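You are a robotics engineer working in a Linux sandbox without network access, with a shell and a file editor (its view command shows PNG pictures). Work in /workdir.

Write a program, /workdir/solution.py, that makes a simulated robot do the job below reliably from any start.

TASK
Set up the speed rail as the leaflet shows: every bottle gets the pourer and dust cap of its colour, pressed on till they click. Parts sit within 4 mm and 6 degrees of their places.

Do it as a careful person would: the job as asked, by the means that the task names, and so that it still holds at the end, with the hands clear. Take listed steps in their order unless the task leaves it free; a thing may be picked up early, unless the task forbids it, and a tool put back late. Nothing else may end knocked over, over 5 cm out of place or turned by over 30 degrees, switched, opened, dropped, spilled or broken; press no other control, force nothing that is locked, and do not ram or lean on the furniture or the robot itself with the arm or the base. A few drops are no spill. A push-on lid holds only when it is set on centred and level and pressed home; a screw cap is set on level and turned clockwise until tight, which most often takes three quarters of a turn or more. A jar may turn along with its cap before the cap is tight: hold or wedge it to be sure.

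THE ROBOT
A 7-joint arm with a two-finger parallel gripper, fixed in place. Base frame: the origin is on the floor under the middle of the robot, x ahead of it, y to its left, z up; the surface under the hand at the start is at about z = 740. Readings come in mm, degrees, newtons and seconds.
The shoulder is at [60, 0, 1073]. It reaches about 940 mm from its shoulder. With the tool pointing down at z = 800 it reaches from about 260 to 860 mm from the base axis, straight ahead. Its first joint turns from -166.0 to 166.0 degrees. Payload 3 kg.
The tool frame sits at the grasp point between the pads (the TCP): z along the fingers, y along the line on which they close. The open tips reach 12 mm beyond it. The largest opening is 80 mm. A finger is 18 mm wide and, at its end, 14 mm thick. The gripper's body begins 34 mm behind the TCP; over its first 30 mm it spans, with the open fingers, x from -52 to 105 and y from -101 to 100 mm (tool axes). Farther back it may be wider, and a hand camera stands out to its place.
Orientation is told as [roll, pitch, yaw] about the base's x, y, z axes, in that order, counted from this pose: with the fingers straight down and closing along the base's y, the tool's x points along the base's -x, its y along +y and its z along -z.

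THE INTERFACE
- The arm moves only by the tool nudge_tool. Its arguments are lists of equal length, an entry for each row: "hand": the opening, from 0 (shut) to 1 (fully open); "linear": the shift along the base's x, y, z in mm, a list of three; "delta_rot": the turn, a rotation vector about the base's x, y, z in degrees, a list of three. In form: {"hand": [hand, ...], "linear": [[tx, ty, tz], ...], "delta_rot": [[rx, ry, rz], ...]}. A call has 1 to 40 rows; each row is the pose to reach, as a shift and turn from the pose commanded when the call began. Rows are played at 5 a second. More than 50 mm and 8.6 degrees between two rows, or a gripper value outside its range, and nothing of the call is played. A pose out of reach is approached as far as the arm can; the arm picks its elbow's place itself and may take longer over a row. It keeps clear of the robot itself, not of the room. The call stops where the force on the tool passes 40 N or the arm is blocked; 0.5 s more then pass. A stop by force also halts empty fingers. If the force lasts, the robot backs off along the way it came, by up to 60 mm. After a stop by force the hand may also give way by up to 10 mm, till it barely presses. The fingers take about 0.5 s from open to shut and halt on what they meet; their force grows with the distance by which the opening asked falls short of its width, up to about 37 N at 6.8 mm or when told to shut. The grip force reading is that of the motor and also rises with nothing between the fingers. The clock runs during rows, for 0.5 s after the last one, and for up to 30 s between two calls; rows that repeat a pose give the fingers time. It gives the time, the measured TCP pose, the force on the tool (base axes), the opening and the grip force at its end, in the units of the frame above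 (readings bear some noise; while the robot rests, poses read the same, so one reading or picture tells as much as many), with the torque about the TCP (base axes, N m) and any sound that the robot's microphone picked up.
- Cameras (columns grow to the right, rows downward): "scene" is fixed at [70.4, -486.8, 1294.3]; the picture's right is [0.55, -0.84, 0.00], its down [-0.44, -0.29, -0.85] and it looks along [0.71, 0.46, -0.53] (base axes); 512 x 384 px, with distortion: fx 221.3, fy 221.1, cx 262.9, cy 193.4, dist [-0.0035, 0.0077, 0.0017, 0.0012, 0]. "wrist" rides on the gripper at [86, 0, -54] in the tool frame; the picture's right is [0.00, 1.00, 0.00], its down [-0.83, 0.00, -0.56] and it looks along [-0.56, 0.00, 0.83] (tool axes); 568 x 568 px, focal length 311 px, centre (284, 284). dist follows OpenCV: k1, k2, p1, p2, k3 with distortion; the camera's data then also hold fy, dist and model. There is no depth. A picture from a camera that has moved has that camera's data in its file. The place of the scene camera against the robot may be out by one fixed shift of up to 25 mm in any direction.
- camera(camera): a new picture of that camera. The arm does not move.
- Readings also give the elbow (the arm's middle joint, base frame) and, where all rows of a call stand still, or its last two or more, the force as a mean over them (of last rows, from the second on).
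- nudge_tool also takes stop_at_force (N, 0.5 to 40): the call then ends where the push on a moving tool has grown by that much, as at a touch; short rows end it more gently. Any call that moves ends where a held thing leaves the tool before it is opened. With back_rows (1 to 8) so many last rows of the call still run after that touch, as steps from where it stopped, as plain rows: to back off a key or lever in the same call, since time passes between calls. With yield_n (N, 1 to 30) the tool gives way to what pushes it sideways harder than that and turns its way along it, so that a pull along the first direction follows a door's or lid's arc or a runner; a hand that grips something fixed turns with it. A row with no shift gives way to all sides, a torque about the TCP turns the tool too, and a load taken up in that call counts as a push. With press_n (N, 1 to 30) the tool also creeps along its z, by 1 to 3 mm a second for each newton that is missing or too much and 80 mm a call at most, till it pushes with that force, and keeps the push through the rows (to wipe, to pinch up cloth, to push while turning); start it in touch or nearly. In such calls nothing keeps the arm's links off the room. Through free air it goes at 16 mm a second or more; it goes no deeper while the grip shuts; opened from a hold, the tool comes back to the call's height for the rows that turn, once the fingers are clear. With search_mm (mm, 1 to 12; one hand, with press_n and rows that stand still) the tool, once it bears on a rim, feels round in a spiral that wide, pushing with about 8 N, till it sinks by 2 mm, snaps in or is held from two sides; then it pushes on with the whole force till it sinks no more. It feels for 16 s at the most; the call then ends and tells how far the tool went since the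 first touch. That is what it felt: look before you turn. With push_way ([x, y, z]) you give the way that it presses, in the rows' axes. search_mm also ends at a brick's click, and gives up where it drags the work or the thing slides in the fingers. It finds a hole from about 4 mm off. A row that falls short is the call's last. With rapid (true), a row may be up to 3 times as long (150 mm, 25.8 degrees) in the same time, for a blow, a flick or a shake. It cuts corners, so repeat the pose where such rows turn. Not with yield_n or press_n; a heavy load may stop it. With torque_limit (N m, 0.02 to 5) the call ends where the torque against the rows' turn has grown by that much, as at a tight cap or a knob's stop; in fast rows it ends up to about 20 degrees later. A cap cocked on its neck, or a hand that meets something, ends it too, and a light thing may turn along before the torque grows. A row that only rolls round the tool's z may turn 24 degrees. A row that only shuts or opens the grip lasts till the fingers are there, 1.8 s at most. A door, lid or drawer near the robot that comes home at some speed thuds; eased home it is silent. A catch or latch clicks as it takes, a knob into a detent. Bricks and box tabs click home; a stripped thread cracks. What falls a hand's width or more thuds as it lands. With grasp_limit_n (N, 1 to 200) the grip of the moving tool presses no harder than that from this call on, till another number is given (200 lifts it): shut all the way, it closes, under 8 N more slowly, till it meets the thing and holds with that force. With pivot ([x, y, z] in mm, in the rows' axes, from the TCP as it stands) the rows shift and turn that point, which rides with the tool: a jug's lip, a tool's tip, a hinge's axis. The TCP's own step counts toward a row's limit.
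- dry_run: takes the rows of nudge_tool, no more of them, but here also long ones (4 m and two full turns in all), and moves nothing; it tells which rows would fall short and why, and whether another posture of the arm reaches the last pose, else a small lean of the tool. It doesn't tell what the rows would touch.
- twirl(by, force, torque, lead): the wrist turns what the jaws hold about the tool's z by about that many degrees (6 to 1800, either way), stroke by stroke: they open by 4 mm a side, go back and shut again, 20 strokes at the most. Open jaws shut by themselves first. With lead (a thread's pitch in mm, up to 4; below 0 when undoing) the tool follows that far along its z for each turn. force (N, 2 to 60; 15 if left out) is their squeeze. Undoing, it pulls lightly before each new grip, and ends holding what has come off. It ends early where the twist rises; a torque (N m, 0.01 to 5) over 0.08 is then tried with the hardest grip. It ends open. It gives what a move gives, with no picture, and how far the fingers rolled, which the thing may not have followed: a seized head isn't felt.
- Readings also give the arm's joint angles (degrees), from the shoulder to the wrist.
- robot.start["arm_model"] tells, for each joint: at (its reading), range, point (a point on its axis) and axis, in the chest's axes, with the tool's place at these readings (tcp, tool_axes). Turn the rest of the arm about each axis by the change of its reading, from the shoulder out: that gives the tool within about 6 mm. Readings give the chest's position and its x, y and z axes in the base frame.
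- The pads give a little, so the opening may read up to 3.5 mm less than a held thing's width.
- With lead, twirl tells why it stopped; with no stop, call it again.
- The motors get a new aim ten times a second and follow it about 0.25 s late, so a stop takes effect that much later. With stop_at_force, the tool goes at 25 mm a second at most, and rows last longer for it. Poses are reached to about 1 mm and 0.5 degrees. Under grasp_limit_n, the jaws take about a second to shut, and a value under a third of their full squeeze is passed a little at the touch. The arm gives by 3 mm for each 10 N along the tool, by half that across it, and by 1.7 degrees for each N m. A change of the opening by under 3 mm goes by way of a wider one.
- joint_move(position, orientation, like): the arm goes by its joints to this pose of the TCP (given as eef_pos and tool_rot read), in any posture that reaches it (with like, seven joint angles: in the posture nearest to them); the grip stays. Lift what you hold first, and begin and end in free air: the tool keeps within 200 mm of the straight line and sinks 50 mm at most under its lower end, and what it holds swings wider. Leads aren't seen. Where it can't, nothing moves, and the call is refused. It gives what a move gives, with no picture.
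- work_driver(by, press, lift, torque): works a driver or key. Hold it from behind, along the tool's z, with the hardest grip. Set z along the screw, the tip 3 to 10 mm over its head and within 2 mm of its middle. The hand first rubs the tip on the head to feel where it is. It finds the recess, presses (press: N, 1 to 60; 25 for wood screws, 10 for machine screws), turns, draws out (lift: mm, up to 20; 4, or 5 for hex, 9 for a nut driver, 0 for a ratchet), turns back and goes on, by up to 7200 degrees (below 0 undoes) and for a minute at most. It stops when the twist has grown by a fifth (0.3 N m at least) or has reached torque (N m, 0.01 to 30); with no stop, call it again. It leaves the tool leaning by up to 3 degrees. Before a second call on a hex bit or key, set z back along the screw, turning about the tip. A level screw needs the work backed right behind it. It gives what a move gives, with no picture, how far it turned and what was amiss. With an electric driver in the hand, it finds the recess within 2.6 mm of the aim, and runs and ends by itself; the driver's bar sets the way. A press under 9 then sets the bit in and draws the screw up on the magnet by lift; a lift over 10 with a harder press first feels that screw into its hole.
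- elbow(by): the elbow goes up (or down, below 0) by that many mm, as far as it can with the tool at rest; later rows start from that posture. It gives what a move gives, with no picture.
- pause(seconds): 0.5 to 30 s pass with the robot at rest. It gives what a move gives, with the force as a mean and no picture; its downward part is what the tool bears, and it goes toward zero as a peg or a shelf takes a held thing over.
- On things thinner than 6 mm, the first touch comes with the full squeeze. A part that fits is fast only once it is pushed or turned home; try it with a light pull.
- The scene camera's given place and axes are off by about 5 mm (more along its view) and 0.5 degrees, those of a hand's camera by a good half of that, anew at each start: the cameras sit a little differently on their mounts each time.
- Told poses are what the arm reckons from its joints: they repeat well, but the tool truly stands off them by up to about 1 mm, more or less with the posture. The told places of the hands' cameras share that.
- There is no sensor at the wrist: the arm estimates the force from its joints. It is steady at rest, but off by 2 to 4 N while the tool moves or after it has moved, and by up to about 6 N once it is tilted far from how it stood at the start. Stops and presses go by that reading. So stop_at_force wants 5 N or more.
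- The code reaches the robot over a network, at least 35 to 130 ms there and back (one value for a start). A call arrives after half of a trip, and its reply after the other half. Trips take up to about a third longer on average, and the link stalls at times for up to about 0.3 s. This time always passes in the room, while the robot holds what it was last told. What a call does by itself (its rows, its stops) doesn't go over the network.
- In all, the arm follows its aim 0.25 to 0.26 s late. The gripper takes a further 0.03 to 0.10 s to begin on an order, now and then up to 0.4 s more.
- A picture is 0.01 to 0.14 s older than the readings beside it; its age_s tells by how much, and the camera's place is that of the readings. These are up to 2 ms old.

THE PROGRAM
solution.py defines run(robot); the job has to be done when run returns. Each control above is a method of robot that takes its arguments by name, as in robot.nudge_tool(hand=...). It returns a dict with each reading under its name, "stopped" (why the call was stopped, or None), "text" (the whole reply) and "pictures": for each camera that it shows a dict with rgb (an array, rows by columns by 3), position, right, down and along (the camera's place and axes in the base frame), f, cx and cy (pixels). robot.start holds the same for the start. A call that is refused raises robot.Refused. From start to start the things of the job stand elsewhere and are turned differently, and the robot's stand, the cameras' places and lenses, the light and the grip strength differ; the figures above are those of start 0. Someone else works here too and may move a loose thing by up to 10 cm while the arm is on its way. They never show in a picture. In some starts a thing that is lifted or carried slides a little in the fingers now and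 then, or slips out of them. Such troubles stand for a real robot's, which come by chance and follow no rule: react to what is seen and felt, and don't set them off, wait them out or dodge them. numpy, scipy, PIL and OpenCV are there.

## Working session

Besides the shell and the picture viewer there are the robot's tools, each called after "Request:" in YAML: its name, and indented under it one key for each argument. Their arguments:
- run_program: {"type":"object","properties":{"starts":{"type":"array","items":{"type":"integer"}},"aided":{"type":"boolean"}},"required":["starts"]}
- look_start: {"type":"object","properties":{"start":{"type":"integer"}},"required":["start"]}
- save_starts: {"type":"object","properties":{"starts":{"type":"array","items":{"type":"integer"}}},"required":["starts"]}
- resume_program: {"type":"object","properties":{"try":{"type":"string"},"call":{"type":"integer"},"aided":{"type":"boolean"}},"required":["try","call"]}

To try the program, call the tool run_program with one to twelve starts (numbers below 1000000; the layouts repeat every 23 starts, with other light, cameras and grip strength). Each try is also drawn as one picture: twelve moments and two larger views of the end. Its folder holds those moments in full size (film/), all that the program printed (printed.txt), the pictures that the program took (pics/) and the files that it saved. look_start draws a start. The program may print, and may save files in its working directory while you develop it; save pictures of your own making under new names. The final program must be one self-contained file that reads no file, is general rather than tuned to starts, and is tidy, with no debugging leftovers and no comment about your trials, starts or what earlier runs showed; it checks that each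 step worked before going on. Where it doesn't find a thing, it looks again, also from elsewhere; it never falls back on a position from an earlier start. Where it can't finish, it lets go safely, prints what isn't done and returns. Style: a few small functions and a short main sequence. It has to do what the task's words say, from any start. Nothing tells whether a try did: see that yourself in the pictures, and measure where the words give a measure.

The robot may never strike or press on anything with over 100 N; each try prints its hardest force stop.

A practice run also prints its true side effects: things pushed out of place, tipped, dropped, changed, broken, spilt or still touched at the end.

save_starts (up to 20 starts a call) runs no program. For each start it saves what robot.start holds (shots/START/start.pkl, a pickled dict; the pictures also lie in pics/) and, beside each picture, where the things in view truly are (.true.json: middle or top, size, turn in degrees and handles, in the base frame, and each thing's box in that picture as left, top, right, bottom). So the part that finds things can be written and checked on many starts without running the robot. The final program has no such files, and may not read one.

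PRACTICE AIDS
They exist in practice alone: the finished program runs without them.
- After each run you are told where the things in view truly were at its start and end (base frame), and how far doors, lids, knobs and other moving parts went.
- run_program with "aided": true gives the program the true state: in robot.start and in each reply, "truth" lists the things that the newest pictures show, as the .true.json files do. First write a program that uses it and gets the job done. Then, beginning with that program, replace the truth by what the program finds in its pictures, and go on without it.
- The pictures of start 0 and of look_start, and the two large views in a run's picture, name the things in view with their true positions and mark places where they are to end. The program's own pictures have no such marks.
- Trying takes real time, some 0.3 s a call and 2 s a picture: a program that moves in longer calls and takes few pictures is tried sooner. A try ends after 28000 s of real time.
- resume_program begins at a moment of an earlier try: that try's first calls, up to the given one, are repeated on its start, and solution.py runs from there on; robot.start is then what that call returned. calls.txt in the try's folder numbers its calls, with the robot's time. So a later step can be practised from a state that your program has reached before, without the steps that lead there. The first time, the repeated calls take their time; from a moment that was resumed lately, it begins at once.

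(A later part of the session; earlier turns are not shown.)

```bash
cd /workdir && wc -l src/*.py && cat mk.sh && cat src/a_model.py src/b_arm.py
```

```text
  246 src/a_model.py
  209 src/b_arm.py
  148 src/c_vision.py
  208 src/d_find.py
  176 src/e_plan.py
  125 src/f_eyes.py
  133 src/g_job.py
 1245 total
#!/bin/bash
# mk.sh [final]
cd /workdir; cat src/*.py > solution.py; [ "$1" = final ] || cat dev/trace.py >> solution.py
python -c "import solution" && wc -l solution.py
"""Sets up the speed rail as its leaflet shows: bottles (labels to the front), pourers, dust caps, jigger.

Lengths are in mm, angles in degrees, and poses are 4 x 4 matrices. The bench frame lies under the
middle of the rail, with x toward the leaflet, y along the rail to the left and z as in the base frame.
"""
from dataclasses import dataclass, field
from functools import cache, cached_property
from itertools import groupby, product

import cv2
import numpy as np
from numpy.linalg import inv, norm
from scipy import ndimage
from scipy.optimize import least_squares
from scipy.spatial.transform import Rotation

X, Y, UP = np.eye(3)
CORNERS = np.array(list(product((-1.0, 1.0), repeat=3)))
TOOL_DOWN = np.diag([-1.0, 1.0, -1.0])
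TABLE, BOARD, POCKET_FLOOR, BLOCK_TOP, RAIL_TOP = 740.0, 750.0, 756.0, 774.0, 782.0
COLOURS = ("black", "yellow", "white", "red", "green")
POCKET_X, TAG_X = 3.8, -34.0
POCKET_Y = dict(black=175.0, yellow=103.0, white=31.0, red=-41.0, green=-113.0, steel=-180.0)
BLOCK_HOLES = [(-130.0, 48.0 + 56 * k, BLOCK_TOP) for k in range(5)]

# Boxes in the bench frame, each as its lowest and its highest corner.
BOARD_BOX = ((-166, -379, 700), (122, 379, BOARD))
RAIL_BOX = ((-42, -215, TABLE), (42, 215, RAIL_TOP))
BLOCK_BOX = ((-149, 24, 700), (-111, 296, BLOCK_TOP))
PEG_BOXES = [((-134, -52 - 56 * k, 700), (-126, -44 - 56 * k, 763)) for k in range(5)]
ROOM_BOX = ((-3000, -730, 0), (375, 3000, 3000))
LEAFLET_BOX = ((0, -211, -5), (8, 211, 306))  # in the frame of its foot edge, with z up the sheet


class Trouble(Exception):
    """A step did not work out."""


# ---------------------------------------------------------------- geometry

def first(pair):
    return pair[0]


def unit(v):
    return v / np.maximum(norm(v, axis=-1, keepdims=True), 1e-9)


def heading(degrees, rise=0.0):
    """Unit vectors with this compass direction and this rise over the level."""
    a, b = np.broadcast_arrays(np.radians(degrees), np.radians(rise))
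    return np.stack([np.cos(a) * np.cos(b), np.sin(a) * np.cos(b), np.sin(b)], -1)


def bearing(v):
    return np.degrees(np.arctan2(v[..., 1], v[..., 0]))


def between(a, b):
    return np.degrees(np.arccos(np.clip((a * b).sum(-1), -1, 1)))


def wrap(degrees):
    return (degrees + 180) % 360 - 180


def turn(vector):
    """Rotation matrices of rotation vectors."""
    vector = np.array(vector, float)
    return Rotation.from_rotvec(vector.reshape(-1, 3), degrees=True).as_matrix().reshape(vector.shape + (3,))


def turn_vector(matrix):
    return Rotation.from_matrix(matrix).as_rotvec(degrees=True)


def swing(a, b):
    """The shortest rotation vector that takes direction a to direction b."""
    return unit(np.cross(a, b)) * between(a, b)[..., None]


def frame(rotation, place):
    pose = np.zeros(np.broadcast_shapes(np.shape(rotation)[:-2], np.shape(place)[:-1]) + (4, 4))
    pose[..., :3, :3], pose[..., :3, 3], pose[..., 3, 3] = rotation, place, 1
    return pose


def shifted(pose, by):
    return frame(pose[..., :3, :3], pose[..., :3, 3] + by)


def apply(pose, points):
    """Points of a frame in its parent's axes; several poses give one set of points each."""
    place = pose[:3, 3] if pose.ndim == 2 else pose[..., None, :3, 3]
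    return np.asarray(points, float) @ np.swapaxes(pose[..., :3, :3], -1, -2) + place


def grid(*axes):
    return np.stack(np.meshgrid(*axes, indexing="ij"), -1).reshape(-1, len(axes)).astype(float)


def box_distance(points, box):
    low, high = np.array(box, float)
    out = np.abs(points - (low + high) / 2) - (high - low) / 2
    x, y, z = np.moveaxis(out, -1, 0)
    outside = np.sqrt(np.maximum(x, 0) ** 2 + np.maximum(y, 0) ** 2 + np.maximum(z, 0) ** 2)
    return outside + np.minimum(np.maximum(np.maximum(x, y), z), 0)


# ---------------------------------------------------------------- the parts and the bench

class Shape:
    """A solid of revolution made of pieces, each a finish and a profile of (height, radius).

    rises: the slope of its axis in each way that it can lie.
    shows_at: the heights over the ground at which its colour shows best, standing and lying.
    """

    def __init__(self, name, pieces, rises, shows_at):
        self.name, self.rises, self.shows_at = name, rises, shows_at
        self.pieces = [(finish, np.array(profile, float)) for finish, profile in pieces]
        self.profile = np.vstack([profile for _, profile in self.pieces])
        self.length, self.radius = self.profile.max(0)
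        self.middle = dict(self.pieces)["paint"][[0, -1], 0].mean()
        height, out = np.meshgrid(np.arange(-40, 190, 0.5), np.arange(0, 70, 0.5), indexing="ij")
        solid = (out <= self.radius_at(height)) & (height >= 0) & (height <= self.length)
        self.field = (ndimage.distance_transform_edt(~solid) - ndimage.distance_transform_edt(solid)) / 2

    def radius_at(self, height):
        return np.interp(height, *self.profile.T)

    def distance(self, points, foot, axis):
        offset = points - foot
        height = offset @ axis
        out = np.sqrt(np.maximum(np.einsum("...i,...i", offset, offset) - height ** 2, 0))
        h, r = np.clip(height, -40, 189), np.minimum(out, 69)
        return self.field[(2 * h + 80.5).astype(int), (2 * r + 0.5).astype(int)] + np.hypot(height - h, out - r)

    def depth(self, axis):
        """How far the lowest point lies under the foot."""
        rise = axis[..., 2:]
        return (self.profile[:, 1] * np.sqrt(np.maximum(1 - rise ** 2, 0)) - self.profile[:, 0] * rise).max(-1)

    def skin(self, foot, axis):
        """Points all over the surface."""
        heights = np.linspace(0, self.length, 10)
        rings = np.vstack([self.profile, np.c_[heights, self.radius_at(heights)]])
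        around = heading(np.arange(0, 360, 30)) @ turn(swing(UP, axis)).T
        return (foot + rings[:, None, :1] * axis + rings[:, None, 1:] * around).reshape(-1, 3)


BOTTLE = Shape("bottle", [("glass", [(0, 22), (4, 25.7), (35.3, 25.7)]), ("label", [(35.3, 26), (70, 26)]),
                          ("paint", [(70, 26), (85, 26)]), ("glass", [(85, 25.6), (94, 25.6), (118, 12.5), (145, 13.4)])],
               rises=[0], shows_at=[65, 28])
POURER = Shape("pourer", [("black", [(0, 6.2), (4, 8.2), (20.3, 8.8)]), ("paint", [(20.3, 14.8), (31, 14.8)]),
                          ("steel", [(31, 4.9), (60, 2.7)])], rises=[21, -8], shows_at=[28, 17])
CAP = Shape("dust cap", [("paint", [(0, 8.9), (28, 9), (32, 7.7), (35, 0.5)])], rises=[0, 34], shows_at=[24, 11])
JIGGER = Shape("jigger", [("mirror", [(0, 18.8), (35, 10), (77, 19)]), ("paint", [(77, 19), (83, 20.3)])],
               rises=[1], shows_at=[82, 26])
STEPS = [BOTTLE, POURER, CAP, JIGGER]
SEAT_HEIGHT = {BOTTLE: POCKET_FLOOR, POURER: POCKET_FLOOR + 125, CAP: POCKET_FLOOR + 156, JIGGER: POCKET_FLOOR}


@dataclass(eq=False)
class Part:
    shape: Shape
    colour: str
    foot: np.ndarray = None
    axis: np.ndarray = None
    done: bool = False
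    moves: int = 0

    def __str__(self):
        return f"{self.colour} {self.shape.name}"

    @property
    def middle(self):
        return self.foot + self.shape.middle * self.axis

    @property
    def upright(self):
        return bool(self.axis[2] > 0.95)

    @property
    def skin(self):
        return self.shape.skin(self.foot, self.axis)

    def moved(self, by):
        return Part(self.shape, self.colour, apply(by, self.foot), by[:3, :3] @ self.axis)

    def at(self, middle, axis):
        return Part(self.shape, self.colour, middle - self.shape.middle * axis, axis)


@dataclass
class World:
    """What is known of the room: the frames of the bench and of the leaflet's foot, and the parts."""
    parts: list = field(default_factory=list)
    bench: np.ndarray = None
    leaflet: np.ndarray = None
    unknown: float = 190.0  # how high over the table things may stand that have not been seen yet

    def placed(self, but=()):
        return [part for part in self.parts if part.foot is not None and part not in but]

    def host(self, part):
        """The part on which this one sits in the end, if any."""
        under = {POURER: BOTTLE, CAP: POURER}.get(part.shape)
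        return next((other for other in self.parts if (other.shape, other.colour) == (under, part.colour)), None)

    def seated(self, part):
        """The part as it is to end."""
        host, pocket = self.host(part), apply(self.bench, (POCKET_X, POCKET_Y[part.colour], 0))
        x, y, _ = host.foot if host and host.done else pocket
        return Part(part.shape, part.colour, np.array([x, y, SEAT_HEIGHT[part.shape]]), UP, done=True)

    def ground(self, points):
        """The height of the table or board under these points."""
        flat = apply(inv(self.bench), points) * (1, 1, 0) + (0, 0, TABLE)
        return np.where(box_distance(flat, BOARD_BOX) < 0, BOARD, TABLE)

    def resting(self, shape, spots, axes):
        """Where the middle of a part is when it rests on the ground at these spots with these axes."""
        height = self.ground(spots) + shape.depth(axes) + shape.middle * axes[..., 2]
        return spots * (1, 1, 0) + height[..., None] * UP

    def in_sight(self, point, eyes, part=None):
        """The room round the line of sight from each eye to a point of this part."""
        rays = point + unit(eyes - point)[:, None] * np.arange(12, 200, 6)[:, None]
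        return self.distance(rays, self.placed([part])).min(1)

    def distance(self, points, parts):
        """From each point to the nearest of the fixtures and of these parts."""
        nearest = points[..., 2] - TABLE - self.unknown
        if self.bench is None:
            return nearest
        local = apply(inv(self.bench), points)
        nearest = np.minimum(nearest, -box_distance(local, ROOM_BOX))
        nearest = np.minimum(nearest, box_distance(apply(inv(self.leaflet), points), LEAFLET_BOX))
        low = points[..., 2] < RAIL_TOP + 100
        for box in [BOARD_BOX, RAIL_BOX, BLOCK_BOX] + PEG_BOXES:
            nearest[low] = np.minimum(nearest[low], box_distance(local[low], box))
        for part in parts:
            near = (np.abs(points[..., 0] - part.middle[0]) < 150) & (np.abs(points[..., 1] - part.middle[1]) < 150)
            nearest[near] = np.minimum(nearest[near], part.shape.distance(points[near], part.foot, part.axis))
        return nearest
# ---------------------------------------------------------------- the arm

CAMERA_MOUNT = frame(turn((0, -34.2, 0)) @ turn((0, 0, 90)), (86.2, 0, -53.8))


def box_balls(low, high, radius):
    """Balls (x, y, z, radius) that line a box from within."""
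    low, high = np.add(low, radius), np.subtract(high, radius)
    centres = grid(*[np.linspace(a, b, 2 + int((b - a) / (2.4 * radius))) for a, b in zip(low, high)])
    centres = centres[(np.isclose(centres, low) | np.isclose(centres, high)).any(1)]
    return np.c_[centres, np.full(len(centres), radius)]


def hand_boxes(opening):
    """The hand in the tool frame: the pads, the rest of the fingers, the body and the camera."""
    finger = np.array([((-9, 0, -6), (9, 15, 12)), ((-10, 9, -20), (10, 23, -6)), ((-11, 9, -36), (11, 27, -18))])
    left = finger + (0, opening / 2, 0)
    fingers = np.stack([left, np.sort(left * (1, -1, 1), 1)], 1).reshape(-1, 2, 3)
    return np.vstack([fingers, [((-20, -102, -50), (20, 102, -34)), ((-24, -105, -125), (24, 105, -46)),
                                ((-53, -17, -84), (-22, 17, -43)), ((70, -24, -88), (114, 24, -42))]])


@cache
def hand_balls(opening):
    balls = [box_balls(*box, radius) for box, radius in zip(hand_boxes(opening), (3, 3, 5, 5, 5, 5, 6, 14, 5, 10))]
    return np.vstack(balls + [[(50, 0, -82, 16), (0, 0, -130, 48), (0, -75, -138, 28), (0, 75, -138, 28)]])


class Chain:
    """The arm's kinematics, to tell beforehand what it reaches and where its wrist will be."""

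    def __init__(self, start):
        model, chest = start["arm_model"], np.array(start["chest position"])
        self.at, self.limits = np.array(model["at"]), np.array(model["range"]).T
        self.points, self.axes = np.array(model["point"]) + chest, unit(np.array(model["axis"]))
        self.tool = frame(read_pose(start)[:3, :3], model["tcp"] + chest)

    def forward(self, angles):
        """The tool's poses, and a point on each joint's axis and that axis."""
        pose, points, axes = frame(np.eye(3), np.zeros((len(angles), 3))), [], []
        for point, axis, change in zip(self.points, self.axes, (angles - self.at).T):
            points.append(pose[:, :3, :3] @ point + pose[:, :3, 3])
            axes.append(pose[:, :3, :3] @ axis)
            rotation = turn(change[:, None] * axis)
            pose = pose @ frame(rotation, point - rotation @ point)
        return pose @ self.tool, np.stack(points, 1), np.stack(axes, 1)

    def solve(self, poses):
        """Elbow-up joint angles for these poses, and the degrees left to the nearest limit (-1: out of reach)."""
        side = bearing(poses[:, :3, 3] - self.points[0])
        easy = np.tile([0.0, 15, 0, 105, 0, 60, 0], (len(poses), 1))
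        centre = self.limits[:, 6].mean()
        easy[:, 0], easy[:, 6] = side, centre + wrap(side - lean_and_yaw(poses)[1] - centre)
        angles, freedom = easy.copy(), np.array([1, 1, 0.3, 1, 1, 1, 1])
        for step in range(24):
            now, points, axes = self.forward(angles)
            error = np.c_[(poses - now)[:, :3, 3] / 5, turn_vector(poses[:, :3, :3] @ now[:, :3, :3].transpose(0, 2, 1))]
            lever = np.cross(axes, now[:, None, :3, 3] - points) * np.radians(1) / 5
            effect = np.concatenate([lever, axes], 2) * freedom[:, None]
            pull = -angles * (0, 0, 1, 0, 0.05, 0, 0) * (step < 18)
            rest = error - np.einsum("njk,nj->nk", effect, pull)
            push = np.linalg.solve(effect.transpose(0, 2, 1) @ effect + 0.003 * np.eye(6), rest[..., None])
            change = ((effect @ push)[..., 0] + pull) * freedom
            angles += change / np.maximum(np.abs(change).max(1, keepdims=True) / 25, 1)
            angles[:, 3] = np.maximum(angles[:, 3], 32)
        angles[:, 6] = centre + wrap(angles[:, 6] - centre)
        room = np.minimum(np.minimum(angles - self.limits[0], self.limits[1] - angles).min(1), angles[:, 3] - 32)
        return angles, np.where(norm(error, axis=1) < 0.3, room, -1)

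    def balls(self, angles):
        """Centres and radii of balls around the wrist and the forearm."""
        tool, points, _ = self.forward(angles)
        elbow, wrist = points[:, 3], points[:, 4]
        centres = [tool[:, :3, 3] - back * tool[:, :3, 2] for back in (180, 240)]
        centres += [wrist + share * (elbow - wrist) for share in (0, 0.25, 0.5)]
        return np.stack(centres, 1), np.array([55, 55, 85, 80, 70])


def read_pose(reply):
    return frame(Rotation.from_euler("xyz", reply["tool_rot"], degrees=True).as_matrix() @ TOOL_DOWN, reply["eef_pos"])


def tool_rotation(lean, yaw):
    return turn(np.multiply.outer(yaw, UP)) @ turn(lean) @ TOOL_DOWN


def lean_and_yaw(pose):
    """The inverse of tool_rotation."""
    lean = swing(-UP, pose[..., :3, 2])
    level = turn(-lean) @ pose[..., :3, :3] @ TOOL_DOWN
    return (lean[..., None, :] @ level)[..., 0, :], bearing(level[..., 0])


def interpolate(a, b, shoulder, step):
    """Poses after a up to b, on an arc round the shoulder and turning the way that the last joint allows."""
    ends = []
    for pose in (a, b):
        out, (lean, yaw) = pose[:3, 3] - shoulder, lean_and_yaw(pose)
        ends.append(np.r_[bearing(out), norm(out[:2]), out[2], bearing(out) + 45 + wrap(yaw - bearing(out) - 45), lean])
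    change = ends[1] - ends[0]
    length = norm([np.radians(change[0]) * max(ends[0][1], ends[1][1]), *change[1:3]])
    count = int(max(length, 5.5 * (abs(change[3]) + norm(change[4:]))) / step) + 1
    way = ends[0] + np.linspace(0, 1, count + 1)[1:, None] * change
    return frame(tool_rotation(way[:, 4:], way[:, 3]), shoulder + heading(way[:, 0]) * way[:, 1:2] + UP * way[:, 2:3])


def line(a, b, step):
    """Poses after a up to b on a straight line."""
    shift, rotation = (b - a)[:3, 3], turn_vector(b[:3, :3] @ a[:3, :3].T)
    share = np.linspace(0, 1, 2 + int(max(norm(shift), 5.5 * norm(rotation)) / step))[1:, None]
    return frame(turn(share * rotation) @ a[:3, :3], a[:3, 3] + share * shift)


class Arm:
    """Moves the tool clear of all that the world holds, and keeps the commanded pose."""

    def __init__(self, robot, world):
        self.robot, self.world, self.reply = robot, world, robot.start
        self.chain, self.pose, self.opening = Chain(robot.start), read_pose(robot.start), 80.0
        self.held = None  # the part in the fingers, with its place in the tool frame
        self.heard = ""

    def play(self, poses, settle=0, **options):
        """Runs through the poses; returns why the robot stopped early, if it did."""
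        poses = np.array(list(poses) + [poses[-1]] * settle)
        for rows in np.array_split(poses, (len(poses) + 39) // 40):
            self.reply = self.robot.nudge_tool(**self.rows(rows), **options)
            self.heard += f" {self.reply.get('heard', '')}"
            short = self.reply["stopped"] or ("out of reach" if "out of reach" in self.reply["text"] else None)
            self.pose = read_pose(self.reply) if short else rows[-1]
            if short:
                return short
        return None

    def rows(self, poses):
        return dict(hand=[self.opening / 80] * len(poses), linear=(poses - self.pose)[:, :3, 3].tolist(),
                    delta_rot=turn_vector(poses[:, :3, :3] @ self.pose[:3, :3].T).tolist())

    def grip(self, opening):
        self.opening = float(opening)
        self.play([self.pose], settle=2)
        return self.reply["grip_width"]

    def clearance(self, poses, opening=80, joint_room=1):
        """The room left round the hand, its load and the wrist at each pose; -99 where it is out of reach."""
        balls, parts = hand_balls(round(opening)), self.world.placed()
        if self.held:
            balls = np.vstack([balls, np.pad(self.held.skin, ((0, 0), (0, 1)))])
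        hand = (self.world.distance(apply(poses, balls[:, :3]), parts) - balls[:, 3]).min(1)
        wrist, joints = self.wrist_clearance(poses, parts)
        return np.where(joints > joint_room, np.minimum(hand, wrist), -99)

    def wrist_clearance(self, poses, parts):
        """The room left round the wrist and in the joints."""
        angles, room = self.chain.solve(poses)
        centres, radii = self.chain.balls(angles)
        return (self.world.distance(centres, parts) - radii).min(1), room

    def routes(self, goal):
        """Lists of waypoints to the goal, the lowest first."""
        def drawn_in(pose, height, reach, upright):
            out = (pose[:3, 3] - self.chain.points[0]) * (1, 1, 0)
            lean, yaw = lean_and_yaw(pose)
            place = pose[:3, 3] + unit(out) * (np.clip(norm(out), 380, reach) - norm(out))
            return frame(tool_rotation(lean * (not upright), yaw), (*place[:2], max(height, place[2])))

        yield [goal]
        lowest = min(self.pose[2, 3], goal[2, 3], 1000)
        for reach, upright in ((999, False), (640, False), (520, True)):
            for height in np.arange(lowest + 30, 1150, 40):
                yield [drawn_in(pose, height, reach, upright) for pose in (self.pose, goal)] + [goal]

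    def try_travel(self, goal, opening=80):
        """Goes through free air to the goal, where an empty hand takes this opening; tells whether there was a way."""
        ends, on_the_way = np.array([self.pose, goal]), min(self.reply["grip_width"], opening)
        at_ends = np.clip(self.clearance(ends, on_the_way), -8, 25) - 2
        for route in self.routes(goal):
            legs = zip([self.pose] + route, route)
            poses = np.vstack([interpolate(a, b, self.chain.points[0], 20 if self.held else 36) for a, b in legs])
            wanted = np.minimum((at_ends + norm(poses[:, None, :3, 3] - ends[:, :3, 3], axis=2) / 6).min(1), 25)
            if (self.clearance(poses, on_the_way) >= wanted).all() and self.reaches(poses):
                if not self.held and opening < self.opening:
                    self.grip(opening)
                if stop := self.play(poses, settle=2):
                    raise Trouble(stop)
                if not self.held and opening > self.opening:
                    self.grip(opening)
                return True
        return False

    def travel(self, goal, opening=80):
        if not self.try_travel(goal, opening):
            raise Trouble("no free way for the arm")

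    def reaches(self, poses):
        some = poses[::-1][::(len(poses) + 39) // 40][::-1]
        return "would fall short" not in self.robot.dry_run(**self.rows(some))["text"]

    def unwind(self, side):
        """Goes up over this side of the robot and takes the plain elbow-up posture there."""
        goal = frame(tool_rotation(5 * Y, side), self.chain.points[0] * (1, 1, 0) + 430 * heading(side) + 1130 * UP)
        if self.world.bench is None:
            self.play(line(self.pose, shifted(self.pose, (goal - self.pose)[2, 3] * UP), 36))
        else:
            self.travel(goal)
        orientation = Rotation.from_matrix(goal[:3, :3] @ TOOL_DOWN).as_euler("xyz", degrees=True)
        self.reply = self.robot.joint_move(position=goal[:3, 3].tolist(), orientation=orientation.tolist(),
                                           like=self.chain.solve(goal[None])[0][0].tolist())
        self.pose = goal
```

```bash
cd /workdir && cat src/e_plan.py
```

```text
# ---------------------------------------------------------------- planning how to move a part

# Where the pads may pinch each shape: (height, cost). Costs from ASIDE_ONLY on are too loose for seating it.
ASIDE_ONLY = 40
PINCHES = {BOTTLE: [(131, 0), (86, 8), (74, 8), (60, 10), (40, 40), (22, 50)], POURER: [(28.5, 0), (25.5, 2), (44, 45)],
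           CAP: [(24, 0), (19, 2), (12, 40)], JIGGER: [(68, 0), (54, 3), (35, 40)]}
EASY = {True: 35, False: 70}  # the cost up to which a move is easy, for an upright part and a lying one
FINGER_BALLS = sum(len(box_balls(*box, radius)) for box, radius in zip(hand_boxes(0), (3, 3, 5, 5, 5, 5)))


@dataclass
class Hold:
    """A way to hold a shape: the tool's pose beside the upright shape, which may be turned about its axis."""
    pose: np.ndarray
    width: float
    widest: float
    cost: float


@dataclass
class Stance:
    """A pose of the tool at a part, and how far the fingers open there."""
    cost: float = np.inf
    pose: np.ndarray = None
    opening: int = 0


@dataclass
class Move:
    """How a part gets to a goal; the cost is infinite if there is no way."""
    cost: float = np.inf
    part: Part = None
    goal: Part = None
    hold: Hold = None
    pick: Stance = None
    drop: Stance = None

    def __bool__(self):
        return bool(self.cost < np.inf)


@cache
def holds(shape):
    found = []
    for (height, cost), slant, shallow in product(PINCHES[shape], range(-140, 141, 10), (0, 3, 5.5)):
        rotation, across = turn(slant * Y) @ TOOL_DOWN, abs(np.sin(np.radians(slant)))
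        pose = frame(rotation, height * UP - 3 * rotation[:, 2] + shallow * np.sign(slant) * X)
        x, _, z = apply(pose, grid(range(-9, 10), [0], range(-6, 13))).T
        width = 2 * np.sqrt(np.max(shape.radius_at(z) ** 2 - x ** 2))
        balls = hand_balls(round(width))
        balls = balls[balls[:, 3] > 3]
        room = min((shape.distance(apply(pose, balls[:, :3]), -drop * UP, UP) - balls[:, 3]).min() for drop in (0, 10))
        leverage = abs(height - 58) * across / 3 if shape is BOTTLE else 0
        if room > 2.5 and (across > 0.4 or not shallow):
            widest = 2 * shape.radius_at(np.arange(z.min(), shape.length)).max()
            found.append(Hold(pose, width, widest, cost + leverage + 1.5 * shallow))
    return found


def all_round(hold, part):
    """The tool's poses for this hold all round the part, and what each costs by the tool's lean."""
    poses = frame(turn(swing(UP, part.axis)), part.foot) @ frame(turn(np.arange(0, 360, 7.5)[:, None] * UP), np.zeros(3)) @ hold.pose
    lean, skew = between(poses[:, :3, 2], -UP), abs(poses[:, 2, 1])
    usable = (lean < 76) & (skew < 0.45)
    return poses[usable], (lean / 6 + lean ** 2 / 250 + 40 * skew)[usable]


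def best_stance(arm, hold, part, others):
    """The easiest of the ways round the part that leave room for the hand and the arm."""
    def room(balls):
        return np.min(arm.world.distance(apply(poses, balls[:, :3]), others) - balls[:, 3], 1, initial=99)

    def crowding(room, least, scale):
        return np.where(room > least, scale / np.clip(room, least, 12 * least) - scale / 12 / least, np.inf)

    poses, cost = all_round(hold, part)
    cost = cost + crowding(room(hand_balls(0)[FINGER_BALLS:]), 3, 100)
    poses, cost = poses[cost < np.inf], cost[cost < np.inf]
    openings = round(hold.widest) + np.array([16, 8])
    fingers = np.array([crowding(room(hand_balls(opening)[:FINGER_BALLS]), 1.2, 25) for opening in openings]) + [[0], [6]]
    cost, openings = cost + fingers.min(0), openings[fingers.argmin(0)]
    poses, openings, cost = (values[cost < np.inf] for values in (poses, openings, cost))
    if not len(poses):
        return Stance()
    wrist, joints = arm.wrist_clearance(poses, others)
    twist = abs(wrap(lean_and_yaw(poses)[1] - bearing(poses[:, :3, 3])))
    cost = cost + crowding(wrist, 5, 100) + crowding(joints, 5, 100) + twist / 30
    return Stance(cost.min(), poses[cost.argmin()], openings[cost.argmin()])


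def can_pick(arm, part, others):
    return any(best_stance(arm, hold, part, others).cost < np.inf for hold in holds(part.shape))


def plan_move(arm, part, goal, others):
    """The easiest way to pick the part up and to let go of it at the goal, among these other parts."""
    def least_cost(hold):
        return hold.cost + sum(np.min(all_round(hold, end)[1], initial=np.inf) for end in (part, goal))

    best = Move()
    usable = [hold for hold in holds(part.shape) if hold.cost < ASIDE_ONLY or not goal.done]
    for least, hold in sorted(((least_cost(hold), hold) for hold in usable), key=first):
        if least >= best.cost - 5:
            break
        pick = best_stance(arm, hold, part, others)
        drop = best_stance(arm, hold, goal, others) if hold.cost + pick.cost < best.cost else Stance()
        if hold.cost + pick.cost + drop.cost < best.cost:
            best = Move(hold.cost + pick.cost + drop.cost, part, goal, hold, pick, drop)
    return best


def plan_for_later(arm, part, moved=None):
    """The move to the seat, from the part's pose or a moved one, with all else as it will be when its turn comes."""
    world = arm.world
    others = [world.seated(other) if STEPS.index(other.shape) <= STEPS.index(part.shape) else other for other in world.placed([part])]
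    return plan_move(arm, moved or part, world.seated(part), others)


def spare_spots(world, part):
    """A few roomy spots on the table in front of the board, within easy reach, the best first."""
    spots = apply(world.bench, grid(range(-320, -225 - int(part.shape.length / 3), 15), range(-460, 461, 20), [TABLE]))
    taken = np.vstack([other.skin for other in world.placed()])
    room = norm((spots[:, None] - taken)[..., :2], axis=2).min(1) - part.shape.length / 2
    cost = abs(norm(spots[:, :2], axis=1) - 480) / 4 + norm(spots - part.foot, axis=1) / 25 - np.minimum(room, 90)
    for _ in range(5):
        spot = spots[cost.argmin()]
        cost[norm(spots - spot, axis=1) < 100] = np.inf
        yield spot


def plan_aside(arm, part, others):
    """A move to a spare spot, from which the part will be easy to seat."""
    world, shape, best, lowest = arm.world, part.shape, Move(), np.inf
    if not can_pick(arm, part, others):
        return best
    for spot in spare_spots(world, part):
        lying = [] if part.upright else heading(bearing(spot) + np.arange(-110, 111, 55), shape.rises[0])
        for axis in [UP, *lying]:
            goal = part.at(world.resting(shape, spot + (shape.middle - shape.length / 2) * axis, axis), axis)
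            move = plan_move(arm, part, goal, others)
            if move.cost < lowest and (cost := move.cost + plan_for_later(arm, part, goal).cost) < lowest:
                best, lowest = move, cost
        if lowest < best.cost + EASY[part.upright]:
            break
    return best


def plan_clearing(arm, part, waiting=()):
    """A move that sets the part aside or, if it is hemmed in, a neighbour that is in its way."""
    world, waiting = arm.world, (*waiting, part)
    move = plan_aside(arm, part, world.placed([part]))
    if move or len(waiting) > 2:
        return move
    near = sorted(((norm(other.middle - part.middle), other) for other in world.placed(waiting) if not other.done), key=first)[:4]
    hindering = [other for _, other in near if can_pick(arm, part, world.placed([part, other]))]
    for other in hindering + [other for gap, other in near if gap < 200]:
        move = move or plan_clearing(arm, other, waiting)
    return move


def plan_seating(arm, part):
    """The next move toward seating the part: straight to its seat if that is easy, else by way of a spare spot."""
    others = arm.world.placed([part])
    direct = plan_move(arm, part, arm.world.seated(part), others)
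    if direct.cost < EASY[part.upright] + 25 * part.moves:
        return direct
    detour = plan_aside(arm, part, others) if direct else plan_clearing(arm, part)
    return detour if detour.cost < direct.cost - 20 else direct


def will_be_hemmed_in(arm, part):
    """Whether the bottles in the rail will make it much harder to get at the part."""
    later = plan_for_later(arm, part).cost
    return later > EASY[part.upright] and later >= plan_move(arm, part, arm.world.seated(part), []).cost + 15
```

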